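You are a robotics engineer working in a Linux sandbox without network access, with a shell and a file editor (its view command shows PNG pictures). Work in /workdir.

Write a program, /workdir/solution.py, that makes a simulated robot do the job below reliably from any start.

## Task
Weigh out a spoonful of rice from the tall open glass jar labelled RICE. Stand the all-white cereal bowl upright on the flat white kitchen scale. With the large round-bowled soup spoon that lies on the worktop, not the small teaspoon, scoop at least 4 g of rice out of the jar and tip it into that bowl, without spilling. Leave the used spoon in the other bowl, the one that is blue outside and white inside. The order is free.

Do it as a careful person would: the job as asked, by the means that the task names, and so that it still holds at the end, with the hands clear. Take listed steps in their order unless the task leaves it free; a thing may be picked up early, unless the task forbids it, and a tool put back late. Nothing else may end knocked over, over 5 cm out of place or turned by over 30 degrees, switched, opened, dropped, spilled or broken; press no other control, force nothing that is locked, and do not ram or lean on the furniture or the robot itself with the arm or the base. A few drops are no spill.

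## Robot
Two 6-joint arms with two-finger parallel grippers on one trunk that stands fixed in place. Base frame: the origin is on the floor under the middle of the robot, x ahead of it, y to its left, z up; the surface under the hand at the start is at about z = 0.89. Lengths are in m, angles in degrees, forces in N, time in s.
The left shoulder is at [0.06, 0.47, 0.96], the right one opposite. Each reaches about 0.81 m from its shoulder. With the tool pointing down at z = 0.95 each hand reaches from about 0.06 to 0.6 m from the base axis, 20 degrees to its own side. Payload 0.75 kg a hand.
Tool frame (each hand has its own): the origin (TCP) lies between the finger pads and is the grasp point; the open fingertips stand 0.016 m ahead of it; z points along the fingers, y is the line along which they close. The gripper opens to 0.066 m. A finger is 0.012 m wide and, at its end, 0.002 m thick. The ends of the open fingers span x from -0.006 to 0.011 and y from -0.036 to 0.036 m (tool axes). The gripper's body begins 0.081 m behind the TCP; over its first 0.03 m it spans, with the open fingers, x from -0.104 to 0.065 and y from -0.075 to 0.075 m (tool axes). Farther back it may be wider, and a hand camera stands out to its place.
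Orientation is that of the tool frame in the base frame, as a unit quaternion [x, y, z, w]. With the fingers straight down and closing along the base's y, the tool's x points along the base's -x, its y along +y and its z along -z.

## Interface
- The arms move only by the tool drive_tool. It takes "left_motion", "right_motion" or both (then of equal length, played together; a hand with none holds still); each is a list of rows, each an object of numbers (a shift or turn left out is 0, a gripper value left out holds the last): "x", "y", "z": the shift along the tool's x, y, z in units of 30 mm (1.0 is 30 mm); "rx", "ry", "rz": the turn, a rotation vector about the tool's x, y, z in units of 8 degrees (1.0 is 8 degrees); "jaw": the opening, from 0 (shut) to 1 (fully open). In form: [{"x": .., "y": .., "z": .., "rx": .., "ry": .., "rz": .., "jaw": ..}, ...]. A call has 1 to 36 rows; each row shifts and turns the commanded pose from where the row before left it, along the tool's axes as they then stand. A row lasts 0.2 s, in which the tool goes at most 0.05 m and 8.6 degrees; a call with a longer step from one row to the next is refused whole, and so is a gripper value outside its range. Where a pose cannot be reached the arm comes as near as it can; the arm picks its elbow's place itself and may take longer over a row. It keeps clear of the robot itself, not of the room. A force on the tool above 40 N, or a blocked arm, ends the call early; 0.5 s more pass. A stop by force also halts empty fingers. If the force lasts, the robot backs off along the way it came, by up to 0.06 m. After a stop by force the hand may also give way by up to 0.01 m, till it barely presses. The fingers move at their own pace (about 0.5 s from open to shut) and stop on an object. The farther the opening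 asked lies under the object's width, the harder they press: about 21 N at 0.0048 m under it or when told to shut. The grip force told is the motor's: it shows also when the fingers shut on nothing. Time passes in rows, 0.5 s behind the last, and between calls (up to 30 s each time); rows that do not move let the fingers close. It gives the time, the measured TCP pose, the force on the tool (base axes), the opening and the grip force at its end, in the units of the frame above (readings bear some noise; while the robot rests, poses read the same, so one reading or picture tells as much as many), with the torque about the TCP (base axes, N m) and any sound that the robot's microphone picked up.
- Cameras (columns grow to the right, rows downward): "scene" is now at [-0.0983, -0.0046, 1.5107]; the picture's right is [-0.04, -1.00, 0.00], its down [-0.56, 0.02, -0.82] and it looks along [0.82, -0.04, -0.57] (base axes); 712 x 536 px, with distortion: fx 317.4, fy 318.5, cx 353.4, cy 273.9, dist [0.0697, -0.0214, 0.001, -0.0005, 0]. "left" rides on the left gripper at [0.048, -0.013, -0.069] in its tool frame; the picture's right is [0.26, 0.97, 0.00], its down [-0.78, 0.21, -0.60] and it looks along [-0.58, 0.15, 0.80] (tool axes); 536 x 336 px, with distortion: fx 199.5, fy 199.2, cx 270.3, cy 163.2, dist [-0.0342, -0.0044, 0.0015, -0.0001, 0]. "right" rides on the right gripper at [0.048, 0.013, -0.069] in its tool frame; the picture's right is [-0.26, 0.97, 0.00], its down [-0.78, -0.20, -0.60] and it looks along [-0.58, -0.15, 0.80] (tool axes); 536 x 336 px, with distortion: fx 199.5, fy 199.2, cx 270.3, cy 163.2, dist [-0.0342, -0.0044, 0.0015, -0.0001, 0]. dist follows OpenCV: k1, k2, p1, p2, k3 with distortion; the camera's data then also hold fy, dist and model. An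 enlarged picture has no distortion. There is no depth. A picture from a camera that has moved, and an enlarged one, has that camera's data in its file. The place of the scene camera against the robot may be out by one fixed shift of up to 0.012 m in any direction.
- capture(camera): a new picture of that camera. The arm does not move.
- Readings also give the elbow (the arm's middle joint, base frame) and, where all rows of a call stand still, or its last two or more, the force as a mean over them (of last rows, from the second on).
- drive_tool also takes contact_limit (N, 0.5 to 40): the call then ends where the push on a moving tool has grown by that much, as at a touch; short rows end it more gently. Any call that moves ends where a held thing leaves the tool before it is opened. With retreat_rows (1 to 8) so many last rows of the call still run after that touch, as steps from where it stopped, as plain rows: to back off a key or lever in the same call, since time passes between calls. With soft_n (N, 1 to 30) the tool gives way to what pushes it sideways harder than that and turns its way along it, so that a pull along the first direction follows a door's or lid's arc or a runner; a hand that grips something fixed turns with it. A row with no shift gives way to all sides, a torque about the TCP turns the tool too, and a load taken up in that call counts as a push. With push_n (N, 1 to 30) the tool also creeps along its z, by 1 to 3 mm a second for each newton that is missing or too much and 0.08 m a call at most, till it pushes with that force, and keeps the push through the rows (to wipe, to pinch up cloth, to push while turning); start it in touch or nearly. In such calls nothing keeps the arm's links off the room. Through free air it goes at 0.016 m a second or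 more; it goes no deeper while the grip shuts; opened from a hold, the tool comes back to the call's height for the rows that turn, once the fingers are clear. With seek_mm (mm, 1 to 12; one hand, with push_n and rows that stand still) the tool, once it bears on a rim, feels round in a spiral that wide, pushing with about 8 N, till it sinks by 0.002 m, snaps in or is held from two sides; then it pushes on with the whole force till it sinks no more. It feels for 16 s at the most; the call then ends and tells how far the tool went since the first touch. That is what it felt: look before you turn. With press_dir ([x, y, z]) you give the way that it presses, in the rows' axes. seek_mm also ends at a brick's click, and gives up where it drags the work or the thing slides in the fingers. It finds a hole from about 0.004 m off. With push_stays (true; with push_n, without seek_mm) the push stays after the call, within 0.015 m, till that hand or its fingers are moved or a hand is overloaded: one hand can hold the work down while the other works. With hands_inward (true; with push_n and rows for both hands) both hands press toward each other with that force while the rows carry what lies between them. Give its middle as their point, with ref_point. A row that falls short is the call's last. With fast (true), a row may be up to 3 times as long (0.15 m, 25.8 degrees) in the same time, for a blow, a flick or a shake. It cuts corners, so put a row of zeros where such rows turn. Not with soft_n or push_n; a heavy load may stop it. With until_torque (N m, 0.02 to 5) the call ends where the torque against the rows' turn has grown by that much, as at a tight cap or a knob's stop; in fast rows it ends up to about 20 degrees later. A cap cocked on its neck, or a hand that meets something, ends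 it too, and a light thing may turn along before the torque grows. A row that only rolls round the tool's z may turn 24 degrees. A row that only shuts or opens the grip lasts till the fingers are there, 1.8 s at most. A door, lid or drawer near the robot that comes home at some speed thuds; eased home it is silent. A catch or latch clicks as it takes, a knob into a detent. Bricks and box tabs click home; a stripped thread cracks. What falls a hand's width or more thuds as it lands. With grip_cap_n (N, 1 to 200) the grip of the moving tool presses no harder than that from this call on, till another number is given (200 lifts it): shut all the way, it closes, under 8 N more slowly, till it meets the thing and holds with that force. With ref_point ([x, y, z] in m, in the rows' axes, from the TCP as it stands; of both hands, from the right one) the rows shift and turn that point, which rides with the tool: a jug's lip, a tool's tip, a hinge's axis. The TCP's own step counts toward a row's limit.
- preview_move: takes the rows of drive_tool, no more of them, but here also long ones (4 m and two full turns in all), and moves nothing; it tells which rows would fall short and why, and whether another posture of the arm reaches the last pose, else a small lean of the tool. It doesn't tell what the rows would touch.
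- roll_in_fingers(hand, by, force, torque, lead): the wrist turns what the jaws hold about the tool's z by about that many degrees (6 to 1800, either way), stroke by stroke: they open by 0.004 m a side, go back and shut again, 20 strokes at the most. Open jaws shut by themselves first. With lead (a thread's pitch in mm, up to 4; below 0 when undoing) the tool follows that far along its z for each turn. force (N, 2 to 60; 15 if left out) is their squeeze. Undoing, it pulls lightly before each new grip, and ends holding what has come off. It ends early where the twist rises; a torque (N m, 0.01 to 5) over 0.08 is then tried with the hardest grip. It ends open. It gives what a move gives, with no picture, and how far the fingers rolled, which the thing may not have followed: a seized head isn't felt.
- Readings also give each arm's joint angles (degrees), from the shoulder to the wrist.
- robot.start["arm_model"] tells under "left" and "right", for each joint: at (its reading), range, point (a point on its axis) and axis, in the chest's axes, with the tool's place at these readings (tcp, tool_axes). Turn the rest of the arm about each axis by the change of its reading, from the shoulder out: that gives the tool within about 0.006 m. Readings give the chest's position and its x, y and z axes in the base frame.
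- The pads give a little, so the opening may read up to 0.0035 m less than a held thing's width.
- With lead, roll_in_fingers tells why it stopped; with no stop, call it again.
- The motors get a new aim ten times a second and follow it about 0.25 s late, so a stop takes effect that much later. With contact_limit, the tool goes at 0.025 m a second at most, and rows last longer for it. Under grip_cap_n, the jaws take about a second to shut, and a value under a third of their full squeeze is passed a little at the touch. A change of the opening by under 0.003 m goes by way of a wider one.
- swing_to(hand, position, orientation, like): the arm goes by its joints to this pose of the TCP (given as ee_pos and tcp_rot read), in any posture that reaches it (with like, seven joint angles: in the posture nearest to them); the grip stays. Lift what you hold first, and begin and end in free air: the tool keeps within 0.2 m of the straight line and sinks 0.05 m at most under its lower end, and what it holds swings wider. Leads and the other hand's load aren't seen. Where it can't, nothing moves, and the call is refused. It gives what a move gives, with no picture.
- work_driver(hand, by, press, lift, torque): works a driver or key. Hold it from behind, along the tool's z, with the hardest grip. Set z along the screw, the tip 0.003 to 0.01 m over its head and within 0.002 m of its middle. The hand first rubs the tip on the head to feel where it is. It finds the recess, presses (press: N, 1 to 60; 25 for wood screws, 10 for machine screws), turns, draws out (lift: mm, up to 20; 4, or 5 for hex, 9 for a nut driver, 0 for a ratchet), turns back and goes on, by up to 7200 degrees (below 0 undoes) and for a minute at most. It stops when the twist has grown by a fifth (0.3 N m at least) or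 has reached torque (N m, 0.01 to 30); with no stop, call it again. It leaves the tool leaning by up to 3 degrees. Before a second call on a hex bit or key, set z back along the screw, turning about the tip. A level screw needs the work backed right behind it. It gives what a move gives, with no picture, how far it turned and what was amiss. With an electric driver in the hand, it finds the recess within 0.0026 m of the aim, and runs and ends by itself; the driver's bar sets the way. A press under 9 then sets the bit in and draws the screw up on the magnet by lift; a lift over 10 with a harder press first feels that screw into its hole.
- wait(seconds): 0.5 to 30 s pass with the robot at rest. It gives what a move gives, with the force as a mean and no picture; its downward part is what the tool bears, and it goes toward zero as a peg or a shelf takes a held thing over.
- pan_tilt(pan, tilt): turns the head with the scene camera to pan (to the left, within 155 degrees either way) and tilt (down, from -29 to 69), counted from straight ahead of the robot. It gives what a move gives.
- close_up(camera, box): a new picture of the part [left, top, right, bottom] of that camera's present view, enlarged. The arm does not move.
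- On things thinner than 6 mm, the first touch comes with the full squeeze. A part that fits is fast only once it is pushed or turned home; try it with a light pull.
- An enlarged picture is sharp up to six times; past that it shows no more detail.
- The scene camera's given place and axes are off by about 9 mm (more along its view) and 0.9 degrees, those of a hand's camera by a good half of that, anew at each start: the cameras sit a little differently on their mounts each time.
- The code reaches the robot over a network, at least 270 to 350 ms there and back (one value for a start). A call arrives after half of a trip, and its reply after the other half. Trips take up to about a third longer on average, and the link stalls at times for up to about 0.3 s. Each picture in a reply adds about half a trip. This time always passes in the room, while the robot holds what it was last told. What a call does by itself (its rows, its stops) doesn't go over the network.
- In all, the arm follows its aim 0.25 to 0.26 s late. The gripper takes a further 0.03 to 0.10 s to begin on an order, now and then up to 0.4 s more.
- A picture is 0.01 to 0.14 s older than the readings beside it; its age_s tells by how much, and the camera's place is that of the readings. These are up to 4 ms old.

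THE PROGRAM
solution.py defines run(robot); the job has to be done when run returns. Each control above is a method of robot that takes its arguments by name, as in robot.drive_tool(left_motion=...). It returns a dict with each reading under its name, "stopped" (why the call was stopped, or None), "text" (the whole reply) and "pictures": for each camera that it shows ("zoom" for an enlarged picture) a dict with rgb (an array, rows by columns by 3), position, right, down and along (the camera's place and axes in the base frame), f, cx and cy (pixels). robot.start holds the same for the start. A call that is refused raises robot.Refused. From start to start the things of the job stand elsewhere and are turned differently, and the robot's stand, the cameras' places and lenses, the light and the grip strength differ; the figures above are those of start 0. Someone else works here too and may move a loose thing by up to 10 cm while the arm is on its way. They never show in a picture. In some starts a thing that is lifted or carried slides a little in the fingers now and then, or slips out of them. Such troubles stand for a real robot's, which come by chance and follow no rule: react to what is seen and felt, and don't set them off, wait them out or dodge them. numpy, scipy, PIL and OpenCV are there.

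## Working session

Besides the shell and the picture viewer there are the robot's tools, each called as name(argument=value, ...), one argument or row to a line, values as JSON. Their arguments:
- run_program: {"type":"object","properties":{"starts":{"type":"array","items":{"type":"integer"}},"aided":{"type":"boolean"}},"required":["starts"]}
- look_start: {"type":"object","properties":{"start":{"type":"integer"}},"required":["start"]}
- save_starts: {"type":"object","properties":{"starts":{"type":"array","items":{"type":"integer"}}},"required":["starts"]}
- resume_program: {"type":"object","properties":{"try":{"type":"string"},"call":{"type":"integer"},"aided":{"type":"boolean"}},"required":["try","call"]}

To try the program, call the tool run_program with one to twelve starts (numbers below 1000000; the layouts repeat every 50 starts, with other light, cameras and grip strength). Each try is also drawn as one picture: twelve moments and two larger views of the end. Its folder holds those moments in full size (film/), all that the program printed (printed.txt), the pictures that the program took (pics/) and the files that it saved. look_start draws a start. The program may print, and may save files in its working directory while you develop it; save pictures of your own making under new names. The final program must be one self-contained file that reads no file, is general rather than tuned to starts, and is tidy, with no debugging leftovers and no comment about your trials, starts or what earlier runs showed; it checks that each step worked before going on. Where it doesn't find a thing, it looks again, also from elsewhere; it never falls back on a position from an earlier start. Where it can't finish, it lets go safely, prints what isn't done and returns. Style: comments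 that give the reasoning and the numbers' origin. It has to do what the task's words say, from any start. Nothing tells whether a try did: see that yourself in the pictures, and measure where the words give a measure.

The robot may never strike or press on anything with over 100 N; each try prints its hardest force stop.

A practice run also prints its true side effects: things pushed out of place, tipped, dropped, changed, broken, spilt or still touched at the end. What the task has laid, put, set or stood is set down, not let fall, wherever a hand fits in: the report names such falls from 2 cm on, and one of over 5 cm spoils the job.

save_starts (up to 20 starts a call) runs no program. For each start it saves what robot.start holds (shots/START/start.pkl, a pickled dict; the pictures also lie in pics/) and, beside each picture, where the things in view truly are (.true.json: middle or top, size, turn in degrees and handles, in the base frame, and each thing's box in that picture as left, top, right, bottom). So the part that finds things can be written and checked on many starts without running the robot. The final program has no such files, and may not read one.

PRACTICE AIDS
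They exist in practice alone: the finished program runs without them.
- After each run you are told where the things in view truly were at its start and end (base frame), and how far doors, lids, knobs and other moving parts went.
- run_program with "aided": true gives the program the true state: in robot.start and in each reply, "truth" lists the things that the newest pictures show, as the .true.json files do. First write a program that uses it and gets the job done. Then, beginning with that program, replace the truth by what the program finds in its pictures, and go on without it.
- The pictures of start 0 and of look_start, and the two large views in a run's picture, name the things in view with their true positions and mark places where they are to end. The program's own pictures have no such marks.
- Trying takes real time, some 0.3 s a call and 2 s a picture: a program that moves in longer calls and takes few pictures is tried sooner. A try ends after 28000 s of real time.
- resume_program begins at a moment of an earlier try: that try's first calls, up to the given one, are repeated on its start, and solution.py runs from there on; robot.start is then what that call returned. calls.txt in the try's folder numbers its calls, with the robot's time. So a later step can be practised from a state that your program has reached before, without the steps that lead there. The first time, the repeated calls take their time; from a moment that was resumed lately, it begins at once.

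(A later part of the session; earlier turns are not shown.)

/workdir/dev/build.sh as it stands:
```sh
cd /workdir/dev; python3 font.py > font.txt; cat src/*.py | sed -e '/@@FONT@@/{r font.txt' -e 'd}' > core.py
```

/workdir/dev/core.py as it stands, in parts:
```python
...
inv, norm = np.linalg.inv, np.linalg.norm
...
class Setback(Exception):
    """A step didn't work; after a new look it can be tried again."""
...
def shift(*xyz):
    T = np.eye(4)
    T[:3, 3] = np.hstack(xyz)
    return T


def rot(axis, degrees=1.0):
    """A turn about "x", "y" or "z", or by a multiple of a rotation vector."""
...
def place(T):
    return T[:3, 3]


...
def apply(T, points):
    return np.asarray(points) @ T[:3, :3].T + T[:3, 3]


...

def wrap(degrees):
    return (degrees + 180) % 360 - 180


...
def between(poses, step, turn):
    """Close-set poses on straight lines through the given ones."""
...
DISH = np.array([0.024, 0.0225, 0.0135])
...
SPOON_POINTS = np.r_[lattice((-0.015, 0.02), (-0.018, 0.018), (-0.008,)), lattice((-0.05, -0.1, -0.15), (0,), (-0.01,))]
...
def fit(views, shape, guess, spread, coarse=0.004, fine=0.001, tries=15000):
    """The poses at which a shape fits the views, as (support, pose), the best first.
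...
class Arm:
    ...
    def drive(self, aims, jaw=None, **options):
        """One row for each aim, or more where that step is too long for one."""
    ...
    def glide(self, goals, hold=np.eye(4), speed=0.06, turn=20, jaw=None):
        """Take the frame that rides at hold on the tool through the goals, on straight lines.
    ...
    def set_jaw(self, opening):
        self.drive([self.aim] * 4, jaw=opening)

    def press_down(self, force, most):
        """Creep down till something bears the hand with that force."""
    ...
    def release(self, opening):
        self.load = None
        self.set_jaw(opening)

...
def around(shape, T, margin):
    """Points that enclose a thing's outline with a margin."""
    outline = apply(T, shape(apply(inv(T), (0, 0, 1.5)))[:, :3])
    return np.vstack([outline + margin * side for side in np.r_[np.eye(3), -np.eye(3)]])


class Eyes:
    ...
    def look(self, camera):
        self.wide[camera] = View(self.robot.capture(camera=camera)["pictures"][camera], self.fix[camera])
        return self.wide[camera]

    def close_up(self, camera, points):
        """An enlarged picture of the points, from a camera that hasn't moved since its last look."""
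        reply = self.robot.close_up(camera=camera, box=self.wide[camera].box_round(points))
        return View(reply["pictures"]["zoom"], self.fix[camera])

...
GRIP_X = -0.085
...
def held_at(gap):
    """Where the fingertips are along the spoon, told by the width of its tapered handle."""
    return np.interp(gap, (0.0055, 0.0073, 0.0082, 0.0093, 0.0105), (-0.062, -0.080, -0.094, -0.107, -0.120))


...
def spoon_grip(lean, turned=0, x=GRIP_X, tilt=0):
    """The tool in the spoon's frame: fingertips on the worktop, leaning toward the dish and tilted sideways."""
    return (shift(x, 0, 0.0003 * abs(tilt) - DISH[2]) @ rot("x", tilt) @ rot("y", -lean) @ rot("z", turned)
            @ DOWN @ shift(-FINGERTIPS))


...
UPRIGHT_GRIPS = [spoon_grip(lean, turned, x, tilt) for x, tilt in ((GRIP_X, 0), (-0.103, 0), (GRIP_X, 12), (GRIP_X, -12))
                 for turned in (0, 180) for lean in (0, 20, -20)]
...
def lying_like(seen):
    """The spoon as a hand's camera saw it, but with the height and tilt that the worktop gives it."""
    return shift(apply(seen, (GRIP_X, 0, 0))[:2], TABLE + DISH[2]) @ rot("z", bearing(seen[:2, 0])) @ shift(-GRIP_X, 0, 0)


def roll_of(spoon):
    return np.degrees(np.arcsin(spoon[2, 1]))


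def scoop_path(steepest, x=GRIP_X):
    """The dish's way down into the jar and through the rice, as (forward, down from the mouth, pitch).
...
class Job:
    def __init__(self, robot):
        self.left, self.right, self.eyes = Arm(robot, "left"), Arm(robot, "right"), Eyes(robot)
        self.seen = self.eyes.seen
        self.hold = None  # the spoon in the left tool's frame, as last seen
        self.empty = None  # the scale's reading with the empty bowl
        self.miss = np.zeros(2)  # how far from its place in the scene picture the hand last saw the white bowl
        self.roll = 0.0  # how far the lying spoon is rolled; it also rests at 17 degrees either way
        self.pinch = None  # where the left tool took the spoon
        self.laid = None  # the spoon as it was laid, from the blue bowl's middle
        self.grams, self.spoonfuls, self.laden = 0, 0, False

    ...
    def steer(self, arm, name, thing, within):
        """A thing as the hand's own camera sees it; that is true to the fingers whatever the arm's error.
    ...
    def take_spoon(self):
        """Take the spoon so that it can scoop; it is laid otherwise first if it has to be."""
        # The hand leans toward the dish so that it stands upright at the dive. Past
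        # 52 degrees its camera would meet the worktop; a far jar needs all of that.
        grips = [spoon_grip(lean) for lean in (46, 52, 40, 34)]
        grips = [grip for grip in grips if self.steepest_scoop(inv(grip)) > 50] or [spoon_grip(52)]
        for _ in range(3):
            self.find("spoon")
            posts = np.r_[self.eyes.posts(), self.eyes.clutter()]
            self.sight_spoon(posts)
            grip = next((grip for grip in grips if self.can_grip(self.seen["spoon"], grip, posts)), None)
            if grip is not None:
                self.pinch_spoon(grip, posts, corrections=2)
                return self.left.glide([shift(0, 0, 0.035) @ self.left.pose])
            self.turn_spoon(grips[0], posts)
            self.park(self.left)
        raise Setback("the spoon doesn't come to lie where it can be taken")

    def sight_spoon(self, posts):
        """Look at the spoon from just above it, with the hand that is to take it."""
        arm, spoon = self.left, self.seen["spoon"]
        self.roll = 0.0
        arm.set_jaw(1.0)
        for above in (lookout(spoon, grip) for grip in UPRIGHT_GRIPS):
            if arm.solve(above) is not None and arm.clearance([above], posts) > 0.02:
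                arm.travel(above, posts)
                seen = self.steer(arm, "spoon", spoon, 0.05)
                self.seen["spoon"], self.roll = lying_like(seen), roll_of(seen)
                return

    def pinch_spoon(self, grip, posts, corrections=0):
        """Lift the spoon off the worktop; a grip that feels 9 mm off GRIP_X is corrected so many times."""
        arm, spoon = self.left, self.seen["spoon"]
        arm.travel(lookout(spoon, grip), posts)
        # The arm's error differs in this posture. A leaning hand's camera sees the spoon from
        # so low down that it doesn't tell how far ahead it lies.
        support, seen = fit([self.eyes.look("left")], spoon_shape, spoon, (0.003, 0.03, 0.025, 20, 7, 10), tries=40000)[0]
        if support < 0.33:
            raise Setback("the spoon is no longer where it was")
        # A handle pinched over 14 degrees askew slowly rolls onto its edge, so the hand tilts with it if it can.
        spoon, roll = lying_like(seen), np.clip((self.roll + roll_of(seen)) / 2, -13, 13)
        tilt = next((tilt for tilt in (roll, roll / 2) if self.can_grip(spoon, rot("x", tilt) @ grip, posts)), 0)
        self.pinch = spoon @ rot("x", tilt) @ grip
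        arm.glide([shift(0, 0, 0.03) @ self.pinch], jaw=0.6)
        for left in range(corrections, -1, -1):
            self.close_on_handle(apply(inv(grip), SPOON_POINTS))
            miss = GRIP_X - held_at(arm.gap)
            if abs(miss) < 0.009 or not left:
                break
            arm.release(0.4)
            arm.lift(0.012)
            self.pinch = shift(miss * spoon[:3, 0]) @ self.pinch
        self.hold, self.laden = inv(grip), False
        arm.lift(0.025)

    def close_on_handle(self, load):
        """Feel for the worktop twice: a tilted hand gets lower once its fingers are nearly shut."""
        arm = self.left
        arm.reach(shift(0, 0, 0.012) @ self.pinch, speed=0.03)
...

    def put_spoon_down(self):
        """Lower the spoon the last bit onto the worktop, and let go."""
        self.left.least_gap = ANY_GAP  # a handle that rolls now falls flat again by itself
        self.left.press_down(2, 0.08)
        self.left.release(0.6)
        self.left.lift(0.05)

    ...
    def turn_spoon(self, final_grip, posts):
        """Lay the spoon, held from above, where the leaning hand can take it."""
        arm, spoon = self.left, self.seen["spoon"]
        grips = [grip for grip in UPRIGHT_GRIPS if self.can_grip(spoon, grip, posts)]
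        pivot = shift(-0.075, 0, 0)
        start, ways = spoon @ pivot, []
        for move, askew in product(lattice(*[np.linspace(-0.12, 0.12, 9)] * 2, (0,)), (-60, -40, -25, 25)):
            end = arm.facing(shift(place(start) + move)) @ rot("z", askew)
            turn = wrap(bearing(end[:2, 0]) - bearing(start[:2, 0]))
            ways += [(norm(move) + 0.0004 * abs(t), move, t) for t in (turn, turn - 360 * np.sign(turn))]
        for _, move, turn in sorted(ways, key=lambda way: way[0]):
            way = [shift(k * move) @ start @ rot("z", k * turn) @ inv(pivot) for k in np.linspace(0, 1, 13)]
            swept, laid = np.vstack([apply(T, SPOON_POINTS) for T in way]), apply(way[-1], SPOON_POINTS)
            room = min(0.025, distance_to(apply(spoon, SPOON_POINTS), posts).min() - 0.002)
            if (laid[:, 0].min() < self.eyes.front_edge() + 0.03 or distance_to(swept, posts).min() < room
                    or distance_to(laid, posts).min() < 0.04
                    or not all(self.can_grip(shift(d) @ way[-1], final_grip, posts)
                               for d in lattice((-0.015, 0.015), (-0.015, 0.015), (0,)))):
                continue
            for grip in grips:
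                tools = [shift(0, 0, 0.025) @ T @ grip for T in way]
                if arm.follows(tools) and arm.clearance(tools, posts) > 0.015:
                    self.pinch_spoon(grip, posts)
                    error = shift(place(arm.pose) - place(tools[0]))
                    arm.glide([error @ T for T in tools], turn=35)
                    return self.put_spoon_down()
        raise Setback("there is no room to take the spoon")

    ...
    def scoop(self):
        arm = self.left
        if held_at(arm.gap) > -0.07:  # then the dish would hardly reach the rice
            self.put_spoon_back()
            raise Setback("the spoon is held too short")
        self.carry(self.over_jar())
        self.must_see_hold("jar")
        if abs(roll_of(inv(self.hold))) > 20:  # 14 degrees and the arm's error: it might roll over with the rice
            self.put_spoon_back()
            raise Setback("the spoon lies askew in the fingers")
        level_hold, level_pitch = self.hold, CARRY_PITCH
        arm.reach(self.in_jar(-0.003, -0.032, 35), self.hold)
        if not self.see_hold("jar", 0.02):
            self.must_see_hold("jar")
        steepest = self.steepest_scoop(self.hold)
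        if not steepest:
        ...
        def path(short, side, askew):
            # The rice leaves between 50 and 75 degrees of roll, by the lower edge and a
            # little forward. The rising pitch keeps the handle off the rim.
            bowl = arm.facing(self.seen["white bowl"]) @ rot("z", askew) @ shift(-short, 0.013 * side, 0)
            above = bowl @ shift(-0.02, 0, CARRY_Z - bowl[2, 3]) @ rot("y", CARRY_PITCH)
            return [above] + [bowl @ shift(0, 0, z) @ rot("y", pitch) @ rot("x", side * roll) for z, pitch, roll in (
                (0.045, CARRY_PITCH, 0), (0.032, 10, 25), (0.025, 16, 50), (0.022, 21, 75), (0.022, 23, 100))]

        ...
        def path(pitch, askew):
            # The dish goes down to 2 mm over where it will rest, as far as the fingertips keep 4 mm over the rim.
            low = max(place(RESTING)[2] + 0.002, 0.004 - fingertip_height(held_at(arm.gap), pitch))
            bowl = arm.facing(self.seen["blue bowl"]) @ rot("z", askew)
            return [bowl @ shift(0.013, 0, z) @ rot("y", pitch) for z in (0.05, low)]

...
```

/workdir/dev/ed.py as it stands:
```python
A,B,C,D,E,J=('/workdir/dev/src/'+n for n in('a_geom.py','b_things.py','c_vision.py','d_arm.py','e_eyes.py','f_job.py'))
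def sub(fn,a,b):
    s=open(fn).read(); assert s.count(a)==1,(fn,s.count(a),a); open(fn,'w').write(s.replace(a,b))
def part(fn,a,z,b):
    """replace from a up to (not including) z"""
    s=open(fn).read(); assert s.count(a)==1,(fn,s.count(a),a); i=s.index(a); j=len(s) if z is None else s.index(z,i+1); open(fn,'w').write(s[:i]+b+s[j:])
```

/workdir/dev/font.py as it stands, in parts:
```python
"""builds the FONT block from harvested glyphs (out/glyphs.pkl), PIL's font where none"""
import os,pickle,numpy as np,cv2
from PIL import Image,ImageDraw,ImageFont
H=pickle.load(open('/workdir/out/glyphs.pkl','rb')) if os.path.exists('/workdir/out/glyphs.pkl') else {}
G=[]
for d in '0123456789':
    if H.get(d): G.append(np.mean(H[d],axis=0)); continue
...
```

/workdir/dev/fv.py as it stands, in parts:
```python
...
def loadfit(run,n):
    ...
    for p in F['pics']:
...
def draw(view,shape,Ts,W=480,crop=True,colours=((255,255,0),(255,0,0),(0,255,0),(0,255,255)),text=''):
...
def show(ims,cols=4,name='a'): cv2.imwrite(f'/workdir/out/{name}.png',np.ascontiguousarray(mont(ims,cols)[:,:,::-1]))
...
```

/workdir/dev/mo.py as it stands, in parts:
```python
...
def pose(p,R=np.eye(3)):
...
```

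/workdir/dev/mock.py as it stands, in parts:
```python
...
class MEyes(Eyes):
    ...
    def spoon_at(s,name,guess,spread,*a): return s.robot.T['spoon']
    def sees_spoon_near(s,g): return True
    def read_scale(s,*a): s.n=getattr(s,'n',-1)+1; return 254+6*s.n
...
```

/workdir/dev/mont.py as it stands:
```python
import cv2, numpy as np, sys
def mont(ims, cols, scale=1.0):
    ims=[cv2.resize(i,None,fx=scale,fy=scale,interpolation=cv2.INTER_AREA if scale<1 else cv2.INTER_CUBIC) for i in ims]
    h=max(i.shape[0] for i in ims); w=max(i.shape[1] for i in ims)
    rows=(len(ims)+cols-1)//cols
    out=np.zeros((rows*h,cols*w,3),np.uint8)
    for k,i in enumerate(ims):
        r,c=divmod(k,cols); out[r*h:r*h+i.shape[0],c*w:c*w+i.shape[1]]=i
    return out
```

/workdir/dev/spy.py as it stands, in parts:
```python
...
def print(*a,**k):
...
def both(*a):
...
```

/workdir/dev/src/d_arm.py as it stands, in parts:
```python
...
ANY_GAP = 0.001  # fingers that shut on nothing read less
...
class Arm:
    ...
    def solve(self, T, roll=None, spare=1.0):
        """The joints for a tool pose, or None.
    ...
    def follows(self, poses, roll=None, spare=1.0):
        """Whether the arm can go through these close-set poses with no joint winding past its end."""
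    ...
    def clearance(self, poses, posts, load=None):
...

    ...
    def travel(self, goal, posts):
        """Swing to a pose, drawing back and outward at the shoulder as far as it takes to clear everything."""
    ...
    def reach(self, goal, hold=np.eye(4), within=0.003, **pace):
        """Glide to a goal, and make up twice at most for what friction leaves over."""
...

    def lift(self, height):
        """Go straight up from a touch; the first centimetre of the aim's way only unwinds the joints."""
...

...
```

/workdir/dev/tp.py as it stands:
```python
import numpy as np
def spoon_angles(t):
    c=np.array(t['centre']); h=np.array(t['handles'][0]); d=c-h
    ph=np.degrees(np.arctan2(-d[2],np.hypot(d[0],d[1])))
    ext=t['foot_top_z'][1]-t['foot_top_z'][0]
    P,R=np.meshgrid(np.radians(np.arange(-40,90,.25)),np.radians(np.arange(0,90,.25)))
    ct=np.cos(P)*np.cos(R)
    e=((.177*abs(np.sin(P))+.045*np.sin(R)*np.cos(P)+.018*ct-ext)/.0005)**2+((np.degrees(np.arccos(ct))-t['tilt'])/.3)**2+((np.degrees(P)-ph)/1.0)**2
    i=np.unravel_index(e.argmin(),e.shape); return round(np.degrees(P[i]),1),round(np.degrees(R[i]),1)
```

resume_program(
  try="038_start216",
  call=91,
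  aided=true,
)

```text
start 216: the program ran to its end; ended at 191 s after 11 calls; force stops 0; side effects: cutlery tray soup spoon8 is still touched; picture: runs/039_start216/film.png
truly, at the start (base frame, m): cereal bowl middle [0.463, -0.241, 0.921], turned -68.0 degrees; kitchen scale pan top [0.378, -0.02, 0.908], turned -90.0 degrees; soup spoon middle [0.445, 0.351, 0.899], turned -174.0 degrees; rice jar middle [0.347, 0.174, 0.969], turned 86.0 degrees; cereal bowl middle [0.574, 0.212, 0.921], turned -115.0 degrees; kitchen scale tare button middle [0.274, -0.075, 0.909], slid to -0.0 (shut 0.0, open 0.002); kitchen scale middle [0.36, -0.02, 0.899], turned -90.0 degrees
truly, at the end (base frame, m): cereal bowl middle [0.382, -0.024, 0.939], turned -51.0 degrees; kitchen scale pan top [0.378, -0.02, 0.908], turned -90.0 degrees; soup spoon middle [0.442, 0.339, 0.925], turned -80.0 degrees; rice jar middle [0.347, 0.174, 0.969], turned 86.0 degrees; cereal bowl middle [0.574, 0.212, 0.921], turned -115.0 degrees; cutlery drawer middle [0.501, 0.377, 0.75], slid to 0.0 (shut 0.0, open 0.42); mug middle [0.61, 0.602, 0.937], turned -90.0 degrees; tumbler middle [0.71, 0.52, 0.936], turned -90.0 degrees; sesame pinch pot middle [0.76, 0.21, 0.913], turned -90.0 degrees; cotton glove middle [0.735, -0.284, 1.342]; rubber glove middle [0.74, -0.4, 1.285]; palm scrubber middle [0.736, -0.182, 1.36], turned -150.0 degrees; wooden spatula middle [0.745, -0.145, 1.285], turned -38.0 degrees; palm scrubber middle [0.754, -0.213, 1.352], turned -150.0 degrees; rubber glove middle [0.762, -0.387, 1.285]; kitchen scale tare button middle [0.274, -0.075, 0.909], slid to -0.0 (shut 0.0, open 0.002)
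truly, parts that move: kitchen scale tare button slides from 0 (shut) to 2 (open) mm: -0 at the start, -0 to -0 on the way, -0 at the end; cutlery drawer slides from 0 (shut) to 420 (open) mm: 0 at the start, 0 to 0 on the way, 0 at the end; cloth drawer slides from 0 (shut) to 420 (open) mm: 0 at the start, 0 to 0 on the way, 0 at the end
start gap 7.3 troll 1 [426. 364. 904.] (array([434., 339., 899.]), -82.0, (np.float64(-0.5), np.float64(14.0)))
askew [(0.41, 30), (0.4, -11), (0.4, -11), (0.4, 32)]
released gap 16.7 troll 1 [426. 364. 904.] (array([434., 339., 899.]), -82.0, (np.float64(-0.8), np.float64(13.0)))
turned gap 16.2 troll -15 [432. 366. 906.] (array([434., 339., 899.]), -82.0, (np.float64(-0.8), np.float64(13.0)))
pressed gap 15.3 troll -15 [432. 366. 906.] (array([434., 339., 899.]), -82.0, (np.float64(-0.8), np.float64(13.0)))
gripped gap 7.5 troll -15 [432. 367. 906.] (array([437., 339., 899.]), -81.0, (np.float64(-0.5), np.float64(13.0)))
askew [(0.46, -3), (0.44, -5), (0.41, -5), (0.41, -3)]
lifted gap 7.5 troll -15 [433. 366. 931.] (array([438., 339., 925.]), -80.0, (np.float64(-0.5), np.float64(13.0)))
askew [(0.47, -2), (0.45, -3), (0.44, -3), (0.43, -1)]
```

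```bash
cd /workdir/dev; python3 - <<'E'
from fv import *
ims=[]
for n in (1,2,3):
    F=loadfit('39_start216',n); v=F['views'][0]
    ims.append(draw(v,F['shape'],[F['res'][0][1]],640,crop=False,colours=()))
    ims.append(draw(v,F['shape'],[F['res'][0][1],F['res'][1][1]],640,crop=False,text=f"F{n} {F['res'][0][0]:.2f}"))
show([i[:402] for i in ims],2)
E
```

```text
(no output)
```

View /workdir/out/a.png

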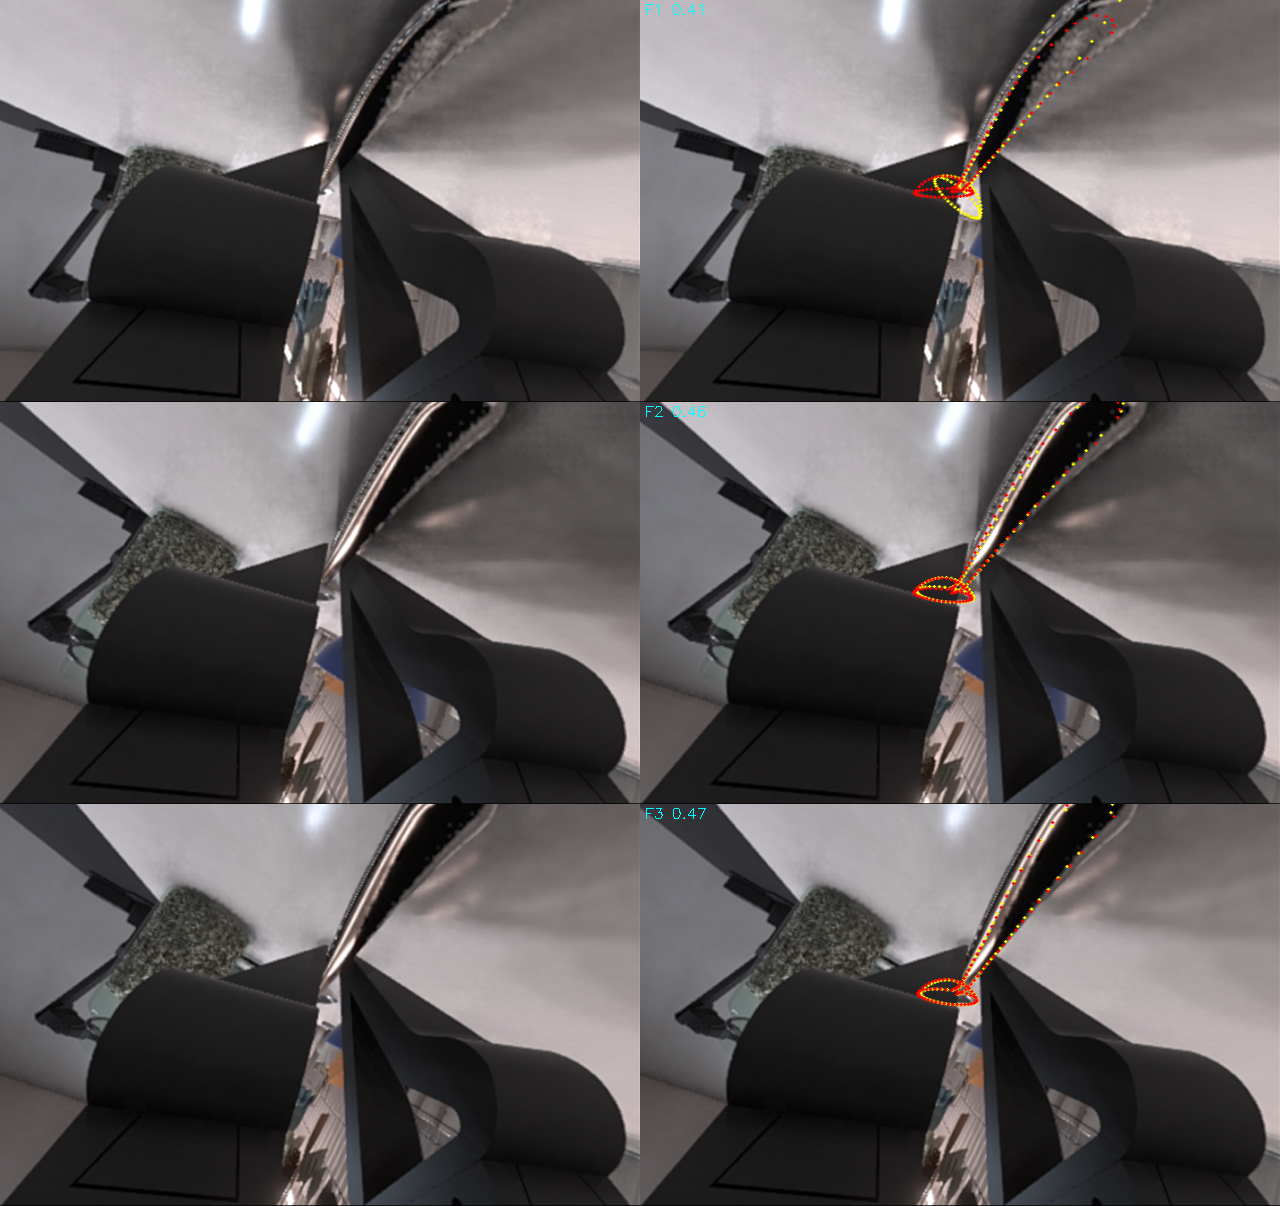

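```bash
cd /workdir/dev; cat > x1.py <<'E'
import spy,core
from core import *
from spy import print
from tp import spoon_angles
def body(robot):
    job=Job(robot); arm=job.left; arm.heading=np.array([0,1,1,0,0,0.])
    def st(tag):
        s=[t for t in robot.truth if t['name']=='soup spoon']
        spy.both(tag,'gap %.1f'%(arm.gap*1e3),'troll %.0f'%roll_of(arm.pose),np.round(place(arm.pose)*1e3),'Fz',robot.last['left_ft_force'][2], s and (np.round(np.array(s[0]['centre'])*1e3), s[0]['yaw'],float(spoon_angles(s[0])[1])))
    grip=min((spoon_grip(l,t) for l in (-20,0,20,34,40,46,52) for t in (0,180)),key=lambda g:-(arm.pose@inv(g))[2,2]+(0.01 if g[1,1]<0 else 0))
    def askew():
        nominal=arm.pose@inv(grip); wide=job.eyes.look('left'); zoom=job.eyes.close_up('left',around(held_spoon_shape,nominal,0.015))
        for v,sh in((wide,spoon_shape),(zoom,held_spoon_shape)):
            res=core.fit([v],sh,nominal,(0.015,0.015,0.015,28,8,10),tries=30000)
            spy.both('askew',[(round(s,2),round(roll_of(inv(nominal)@T))) for s,T in res[:4]])
        return roll_of(inv(nominal)@res[0][1])
    st('start'); arm.drive([shift(0,0,0.004)@arm.aim]); st('eased')
    for k in range(2):
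        arm.release(0.6); st('released')
        a=askew()
        arm.set_jaw(0.25); st('narrow')
        tips=shift(GRIP_X,0,-DISH[2])
        arm.glide([arm.pose@inv(grip)@tips@rot('x',a)@inv(tips)@grip],turn=12); st('turned')
        arm.press_down(4,0.04); st('pressed')
        arm.drive([shift(0,0,0.007)@arm.aim]); arm.grip(SPOON_POINTS); st('gripped')
E
cat > ../solution.py <<'E'
import sys; sys.path.insert(0,'/workdir/dev')
import spy,x1
def run(robot): spy.run(robot,x1.body)
E
```

```text
(no output)
```

resume_program(
  try="038_start216",
  call=91,
  aided=true,
)

```text
start 216: the program ran to its end; ended at 200 s after 17 calls; force stops 0; side effects: cutlery tray soup spoon8 is still touched; picture: runs/040_start216/film.png
truly, at the start (base frame, m): cereal bowl middle [0.463, -0.241, 0.921], turned -68.0 degrees; kitchen scale pan top [0.378, -0.02, 0.908], turned -90.0 degrees; soup spoon middle [0.445, 0.351, 0.899], turned -174.0 degrees; rice jar middle [0.347, 0.174, 0.969], turned 86.0 degrees; cereal bowl middle [0.574, 0.212, 0.921], turned -115.0 degrees; kitchen scale tare button middle [0.274, -0.075, 0.909], slid to -0.0 (shut 0.0, open 0.002); kitchen scale middle [0.36, -0.02, 0.899], turned -90.0 degrees
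truly, at the end (base frame, m): cereal bowl middle [0.382, -0.024, 0.939], turned -51.0 degrees; kitchen scale pan top [0.378, -0.02, 0.908], turned -90.0 degrees; soup spoon middle [0.439, 0.34, 0.899], turned -78.0 degrees; rice jar middle [0.347, 0.174, 0.969], turned 86.0 degrees; cereal bowl middle [0.574, 0.212, 0.921], turned -115.0 degrees; cutlery drawer middle [0.501, 0.377, 0.75], slid to 0.0 (shut 0.0, open 0.42); mug middle [0.61, 0.602, 0.937], turned -90.0 degrees; tumbler middle [0.71, 0.52, 0.936], turned -90.0 degrees; sesame pinch pot middle [0.76, 0.21, 0.913], turned -90.0 degrees; cotton glove middle [0.735, -0.284, 1.342]; rubber glove middle [0.74, -0.4, 1.285]; cloth drawer middle [0.492, 0.377, 0.542], slid to 0.0 (shut 0.0, open 0.42); palm scrubber middle [0.736, -0.182, 1.36], turned -150.0 degrees; wooden spatula middle [0.745, -0.145, 1.285], turned -38.0 degrees; palm scrubber middle [0.754, -0.213, 1.352], turned -150.0 degrees; rubber glove middle [0.762, -0.387, 1.285]
truly, parts that move: kitchen scale tare button slides from 0 (shut) to 2 (open) mm: -0 at the start, -0 to -0 on the way, -0 at the end; cutlery drawer slides from 0 (shut) to 420 (open) mm: 0 at the start, 0 to 0 on the way, 0 at the end; cloth drawer slides from 0 (shut) to 420 (open) mm: 0 at the start, 0 to 0 on the way, 0 at the end
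start gap 7.3 troll 1 [426. 364. 904.] Fz 4.0 (array([434., 339., 899.]), -82.0, 14.0)
eased gap 7.3 troll 1 [427. 364. 904.] Fz -1.1 (array([434., 339., 899.]), -81.0, 15.0)
released gap 39.1 troll 0 [424. 363. 904.] Fz 1.4 (array([434., 339., 899.]), -81.0, 13.0)
askew [(0.57, -13), (0.49, -8), (0.49, 5), (0.49, 5)]
askew [(0.71, 1), (0.69, 0), (0.68, 0), (0.64, 1)]
narrow gap 16.4 troll 0 [425. 363. 904.] Fz 3.4 (array([434., 339., 899.]), -81.0, 13.0)
turned gap 16.4 troll 1 [427. 364. 905.] Fz -4.8 (array([434., 339., 899.]), -81.0, 13.0)
pressed gap 16.6 troll 3 [429. 364. 904.] Fz 11.2 (array([434., 339., 899.]), -81.0, 13.0)
gripped gap 7.1 troll 2 [427. 364. 904.] Fz 0.6 (array([435., 339., 900.]), -81.0, 14.0)
released gap 39.0 troll 3 [428. 364. 904.] Fz -2.2 (array([435., 339., 899.]), -81.0, 13.0)
askew [(0.57, -15), (0.54, -28), (0.53, -15), (0.52, -28)]
askew [(0.69, -26), (0.68, -2), (0.67, -2), (0.66, -24)]
narrow gap 16.4 troll 2 [428. 364. 904.] Fz -1.4 (array([435., 339., 899.]), -81.0, 13.0)
turned gap 15.5 troll -23 [436. 366. 906.] Fz 8.3 (array([435., 339., 899.]), -81.0, 13.0)
pressed gap 15.0 troll -24 [436. 366. 906.] Fz 10.0 (array([435., 339., 899.]), -81.0, 13.0)
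gripped gap 7.3 troll -24 [435. 367. 906.] Fz 2.1 (array([439., 340., 899.]), -78.0, 15.0)
```

```bash
cd /workdir/dev; python3 - <<'E'
from fv import *
ims=[]
for n in (1,2,3,4):
    F=loadfit('40_start216',n); v=F['views'][0]
    ims.append(draw(v,F['shape'],[F['res'][0][1]],600,crop=True,colours=()))
    ims.append(draw(v,F['shape'],[F['res'][0][1]],600,crop=True,text=f"F{n} {F['res'][0][0]:.2f}"))
show(ims[:4],2)
E
```

```text
(no output)
```

View /workdir/out/a.png

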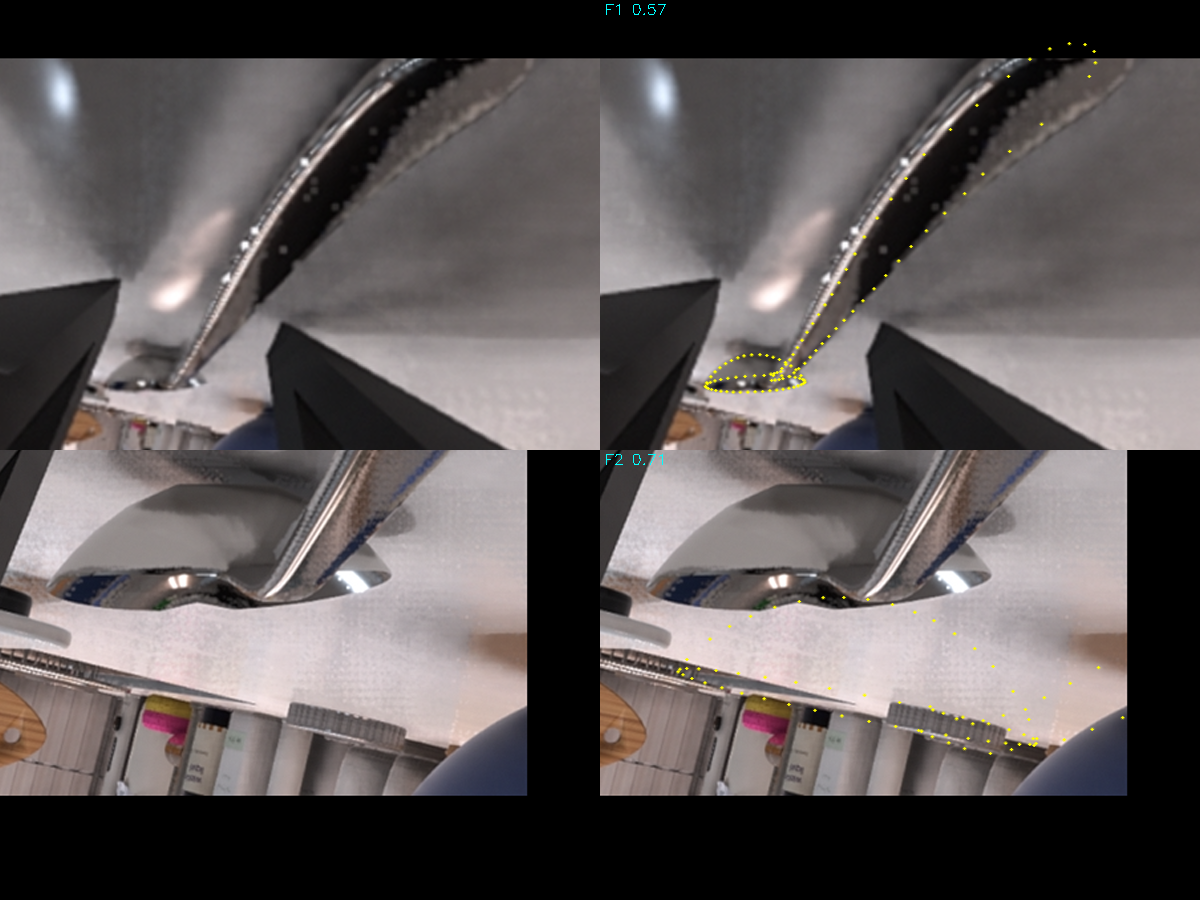

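```bash
cd /workdir/dev; cat > x2.py <<'E'
from fv import *
import time
np.set_printoptions(precision=1,suppress=True)
ims=[]
for n in (1,3):
    W=loadfit('40_start216',n); Z=loadfit('40_start216',n+1); nom=W['guess']
    for rep in range(3):
        r=fit(W['views'],spoon_shape,nom,(0.015,0.02,0.025,25,8,10),tries=30000)
        print('wide',[(round(s,2),round(roll_of(inv(nom)@T)),np.round(place(inv(nom)@T)*1e3).tolist()) for s,T in r[:3]])
        g=shift(place(r[0][1])-place(nom))@nom
        z=fit(Z['views'],held_spoon_shape,g,(0.015,0.005,0.005,25,10,10),coarse=0.002,fine=0.0005)
        print('  zoom',[(round(s,2),round(roll_of(inv(nom)@T)),np.round(place(inv(nom)@T)*1e3).tolist()) for s,T in z[:4]])
    ims.append(draw(Z['views'][0],held_spoon_shape,[z[0][1]],600))
show(ims,2)
E
python3 x2.py
```

```text
wide [(0.56, -13, [7.0, 4.0, -9.0]), (0.56, -13, [2.0, 3.0, -8.0]), (0.51, 5, [13.0, 4.0, 1.0])]
  zoom [(0.61, -14, [-3.0, 3.0, -6.0]), (0.58, -15, [-7.0, 2.0, -5.0]), (0.58, -19, [-5.0, 2.0, -6.0]), (0.58, -13, [-2.0, 3.0, -7.0])]
wide [(0.56, -12, [6.0, 4.0, -9.0]), (0.5, 7, [14.0, 4.0, 1.0]), (0.5, 5, [12.0, 4.0, 1.0])]
  zoom [(0.59, -14, [-7.0, 2.0, -6.0]), (0.58, -14, [-2.0, 3.0, -7.0]), (0.58, -19, [-5.0, 2.0, -6.0]), (0.58, -19, [-6.0, 2.0, -6.0])]
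wide [(0.56, -14, [3.0, 3.0, -8.0]), (0.55, -12, [6.0, 4.0, -8.0]), (0.5, 6, [12.0, 4.0, 1.0])]
  zoom [(0.61, -13, [-3.0, 3.0, -6.0]), (0.59, -13, [-4.0, 3.0, -6.0]), (0.58, -14, [-5.0, 3.0, -6.0]), (0.58, -19, [-5.0, 2.0, -6.0])]
wide [(0.57, -15, [7.0, -1.0, -8.0]), (0.51, -23, [0.0, -6.0, -3.0]), (0.51, -24, [-3.0, -6.0, -3.0])]
  zoom [(0.58, -18, [-6.0, -2.0, -6.0]), (0.57, -22, [-5.0, -3.0, -6.0]), (0.56, -23, [-4.0, -3.0, -6.0]), (0.51, -23, [21.0, -6.0, -6.0])]
wide [(0.57, -16, [3.0, -2.0, -8.0]), (0.56, -15, [6.0, -2.0, -8.0]), (0.52, -23, [3.0, -6.0, -3.0])]
  zoom [(0.58, -18, [-6.0, -2.0, -6.0]), (0.58, -23, [-4.0, -4.0, -6.0]), (0.58, -23, [-6.0, -3.0, -6.0]), (0.55, -25, [-9.0, -4.0, -4.0])]
wide [(0.57, -15, [6.0, -1.0, -8.0]), (0.53, -24, [4.0, -6.0, -4.0]), (0.51, -9, [9.0, -5.0, 2.0])]
  zoom [(0.58, -18, [-6.0, -2.0, -6.0]), (0.58, -23, [-5.0, -3.0, -6.0]), (0.57, -24, [-7.0, -4.0, -5.0]), (0.57, -22, [-6.0, -3.0, -6.0])]
```

View /workdir/out/a.png

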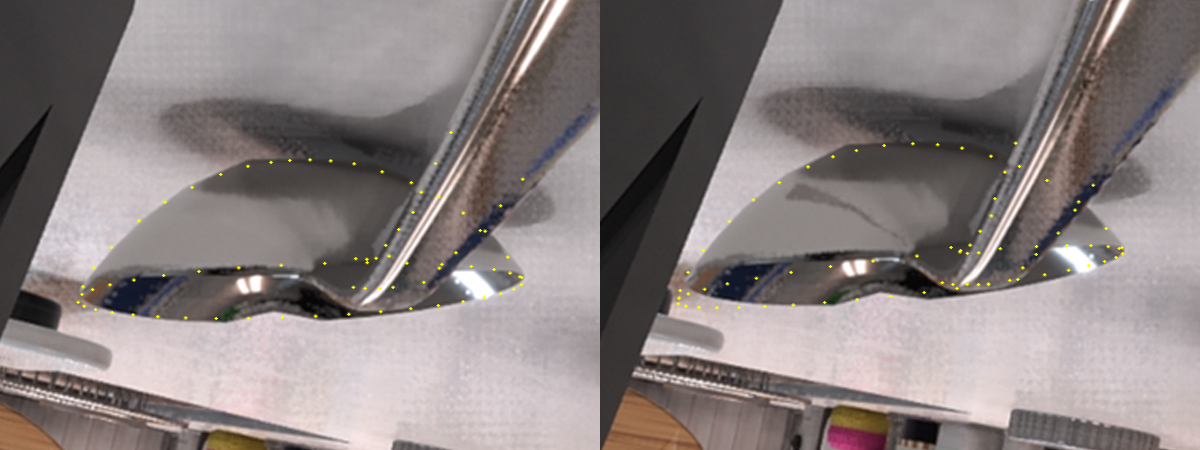

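```bash
cd /workdir/dev; python3 - <<'E'
from ed import *
sub(J,'''        self.roll = 0.0  # how far the lying spoon is rolled; it also rests at 17 degrees either way
''','')
sub(J,'''                self.pinch_spoon(grip, posts, corrections=2)
                return self.left.glide([shift(0, 0, 0.035) @ self.left.pose])
''','''                self.pinch_spoon(grip, posts)
                self.shift_grip()
                self.square_grip(posts)
                return self.left.lift(0.06)
''')
part(J,'''    def sight_spoon(self, posts):''','''    def put_spoon_down(self):''','''    def sight_spoon(self, posts):
        """Look at the spoon from just above it, with the hand that is to take it."""
        arm, spoon = self.left, self.seen["spoon"]
        arm.set_jaw(1.0)
        for above in (lookout(spoon, grip) for grip in UPRIGHT_GRIPS):
            if arm.solve(above) is not None and arm.clearance([above], posts) > 0.02:
                arm.travel(above, posts)
                self.seen["spoon"] = lying_like(self.steer(arm, "spoon", spoon, 0.05))
                return

    def pinch_spoon(self, grip, posts):
        arm, spoon = self.left, self.seen["spoon"]
        arm.travel(lookout(spoon, grip), posts)
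        # The arm's error differs in this posture. A leaning hand's camera sees the spoon from
        # so low down that it doesn't tell how far ahead it lies.
        support, seen = fit([self.eyes.look("left")], spoon_shape, spoon, (0.003, 0.03, 0.025, 20, 7, 10), tries=40000)[0]
        if support < 0.33:
            raise Setback("the spoon is no longer where it was")
        self.pinch, self.hold, self.laden = lying_like(seen) @ grip, inv(grip), False
        arm.glide([shift(0, 0, 0.03) @ self.pinch], jaw=0.6)
        arm.reach(shift(0, 0, 0.012) @ self.pinch, speed=0.03)
        self.close_on_handle()

    def close_on_handle(self):
        arm = self.left
        arm.press_down(4, 0.04)
        arm.drive([shift(0, 0, 0.007) @ arm.aim])  # takes the push off, so that the fingertips can slide
        arm.grip(apply(self.hold, SPOON_POINTS), least_gap=0.003)  # rolled onto its edge, the handle gives 2 mm

    def shift_grip(self):
        """Grip anew, twice at most, while the fingers feel that they are over 9 mm off GRIP_X."""
        arm = self.left
        for _ in range(2):
            miss = GRIP_X - held_at(arm.gap)
            if abs(miss) > 0.009:
                self.pinch = self.pinch @ self.hold @ shift(miss, 0, 0) @ inv(self.hold)
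                arm.release(0.4)
                arm.lift(0.012)
                arm.reach(shift(0, 0, 0.012) @ self.pinch, speed=0.03)
                self.close_on_handle()

    def square_grip(self, posts):
        """Grip anew with the hand tilted as the spoon has come to lie.

        The finger that meets the handle first rolls the spoon on its dish, by up to 17 degrees,
        and a handle pinched over 14 degrees askew in time rolls onto its edge. Now that the handle
        lies midway between the fingers, the spoon keeps its roll; only open fingers let it be seen.
        """
        arm, tips = self.left, shift(GRIP_X, 0, -DISH[2])
        arm.release(0.6)
        level = arm.pose @ self.hold
        roll = np.clip(self.eyes.roll_between_fingers(level), -15, 15)
        arm.set_jaw(0.25)
        for tilt in (roll, roll / 2) if abs(roll) > 6 else ():
            tools = between([arm.pose, level @ tips @ rot("x", tilt) @ inv(self.hold @ tips)], 0.01, 3)
            if arm.follows(tools, arm.joints[3], spare=0.3) and arm.clearance(tools, posts) > 0.01:
                arm.glide(tools[1:], turn=12)
                break
        self.close_on_handle()

''')
sub(J,'''                    self.pinch_spoon(grip, posts)
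                    error =''','''                    self.pinch_spoon(grip, posts)
                    arm.least_gap = ANY_GAP  # for this short way, a handle on its edge will do
                    arm.lift(0.025)
                    error =''')
sub(J,'''> 20:  # 14 degrees and the arm's error: it might roll over with the rice''','''> 14:  # it might roll over with the rice on it''')
sub(E,'''    def sees_spoon_near(''','''    def roll_between_fingers(self, guess):
        """How far the spoon between the left hand's open fingers is rolled against a guess.

        The dish is seen edge-on against the things behind it, so the handle has to lead to it first.
        """
        rough = fit([self.look("left")], spoon_shape, guess, (0.015, 0.02, 0.025, 25, 8, 10), tries=30000)[0][1]
        guess = shift(place(rough) - place(guess)) @ guess
        view = self.close_up("left", around(held_spoon_shape, guess, 0.01))
        support, T = fit([view], held_spoon_shape, guess, (0.015, 0.008, 0.008, 25, 10, 10), coarse=0.002, fine=0.0005)[0]
        return roll_of(inv(guess) @ T) if support > 0.35 else 0.0

    def sees_spoon_near(''')
sub(J,'''def roll_of(spoon):
    return np.degrees(np.arcsin(spoon[2, 1]))


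''','')
sub(A,'''def wrap(degrees):''','''def roll_of(T):
    """How far a frame's y rises above the level."""
    return np.degrees(np.arcsin(T[2, 1]))


def wrap(degrees):''')
E
sh build.sh; cat mock.py
```

```text
"""kinematic mock: checks planning logic for all layouts"""
import sys,pickle,json,time,traceback
import core
from core import *
from feas import layout
np.set_printoptions(precision=4,suppress=True,linewidth=200)
class Robot:
    class Refused(Exception): pass
    def __init__(s,n,jit=None):
        s.start=pickle.load(open(f'/workdir/shots/{n}/start.pkl','rb')); L=layout(n)
        s.T={'white bowl':shift(L['W'][:2],.951),'blue bowl':shift(L['B'][:2],.951),'jar':shift(L['jar'][:2],1.0325),'scale':shift(L['pan']),'spoon':shift(L['sp'][:2],.9035)@rot('z',L['yaw'])@shift(.064,0,0)}
        if jit is not None: jit(s.T)
        s.mug=(L['pan'][0]+.232,L['pan'][1]+.64)
        s.arm={h:Arm(s,h) for h in('left','right')}; s.held={}; s.gap=dict(left=.066,right=.066); s.t=0; s.calls=0; s.pinches=0; s.minc=1; s.maxroll=0
    def reply(s):
        r={'stopped':None}; s.calls+=1
        for h,a in s.arm.items():
            r[h+'_ee_pos']=place(a.pose);r[h+'_tcp_rot']=Rotation.from_matrix(a.pose[:3,:3]).as_quat();r[h+'_finger_gap']=s.gap[h];r[h+'_finger_force']=25;r[h+'_joint angles']=np.insert(a.joints*a.signs,2,0)
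        return r
    def setp(s,h,T,q):
        a=s.arm[h]; a.pose=T;a.joints=q
        if h in s.held: s.T[s.held[h][0]]=T@s.held[h][1]
        s.minc=min(s.minc,a.clearance([T],[(*s.T['jar'][:2,3],.045,1.048),(*s.mug,.04,.985)]) if apart(T@shift(0,0,0),s.T['jar'])>.125 else 1)
    def swing_to(s,hand,position,orientation,like):
        a=s.arm[hand]; q=np.delete(like,2)*a.signs
        for p in np.linspace(a.joints,q,10): s.setp(hand,a.tool_at(p),p)
        s.t+=2.5; return s.reply()
    def pan_tilt(s,**k): return s.reply()
    def drive_tool(s,push_n=None,press_dir=None,**k):
        (key,rows),=k.items(); h=key[:-7]; a=s.arm[h]; assert 1<=len(rows)<=36
        for r in rows:
            d=np.array([r[c] for c in 'xyz'])*.03; w=np.array([r[c] for c in('rx','ry','rz')])*8
            assert norm(d)<=.05 and norm(w)<=8.6,(d,w)
            T=a.pose@shift(d)@rot(w); q=a.solve(T,a.joints[3],0); q=a.solve(T,None,0) if q is None else q; assert q is not None
            s.maxroll=max(s.maxroll,abs(q[3]-a.joints[3])); s.minp=min(getattr(s,'minp',99),abs(q[4])); s.setp(h,T,q)
            if 'jaw' in r:
                n='spoon' if h=='left' else 'white bowl'
                if r['jaw']==0: s.gap[h]=.0076; s.pinches+=(h not in s.held); s.held.setdefault(h,(n,inv(T)@s.T[n]))
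                else: s.gap[h]=.066*r['jaw']; s.held.pop(h,None)
        if push_n:
            dz=apply(a.pose,(.008,0,.016))[2]-.89 if h=='left' else s.T['white bowl'][2,3]-.969
            T=shift(0,0,-min(dz,.02))@a.pose; s.setp(h,T,a.solve(T,a.joints[3],0))
        s.t+=.2*len(rows)+1; return s.reply()
class MEyes(Eyes):
    def look(s,c):
        class V: eye=np.array([-.1,0,1.5])
        s.wide[c]=V; return V
    def search(s,name,camera):
        T=s.robot.T[name]; eye=np.array([-.1,0,1.5]); ray=place(T)-eye; z=TABLE+KINDS[name].height
        s.seen[name]=shift(eye+ray*(z-eye[2])/ray[2])@rot('z',bearing(T[:2,0])); return True
    def clutter(s): return np.array([(*s.robot.mug,.05,.99)])
    def calibrate(s): s.calibrated=True
    def spoon_at(s,name,guess,spread,*a): return s.robot.T['spoon']
    def sees_spoon_near(s,g): return True
    def read_scale(s,*a): s.n=getattr(s,'n',-1)+1; return 254+6*s.n
core.Eyes=MEyes
Job.steer=lambda s,arm,shape,thing,*a,**k: thing
core.fit=lambda v,sh,g,*a,**k:[(.9,g)]
def one(n,jit=None):
    r=Robot(n,jit); j=Job(r); t=time.time(); info=[]
    bp=j.best_path; j.best_path=lambda *a,**k:(info.append(bp(*a,**k)),info[-1])[1]
    sp=core.scoop_path; sc=j.scoop; j.scoop=lambda:(sc(),info.append(j.steepest_scoop(j.hold)))
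    pp=j.pinch_spoon; j.pinch_spoon=lambda g,p,**k:(info.append(('lean',round(np.degrees(np.arcsin(g[0,2]))),int(g[1,1]))),pp(g,p,**k))
    try: j.carry_on(); res='ok' if j.carry_on() else 'again'
    except Setback as e: res='FAIL '+str(e)+' '+str([f.name for f in traceback.extract_tb(e.__traceback__)][2:])
    print(n,res,'pinches',r.pinches-1,info,'t',int(r.t),'calls',r.calls,'minc',round(r.minc,3),'roll/row',int(r.maxroll),'minp',int(r.minp),'cpu',round(time.time()-t),flush=True)
if __name__=='__main__':
    for n in (map(int,sys.argv[1:]) if sys.argv[1:] else range(50)): one(n)
```

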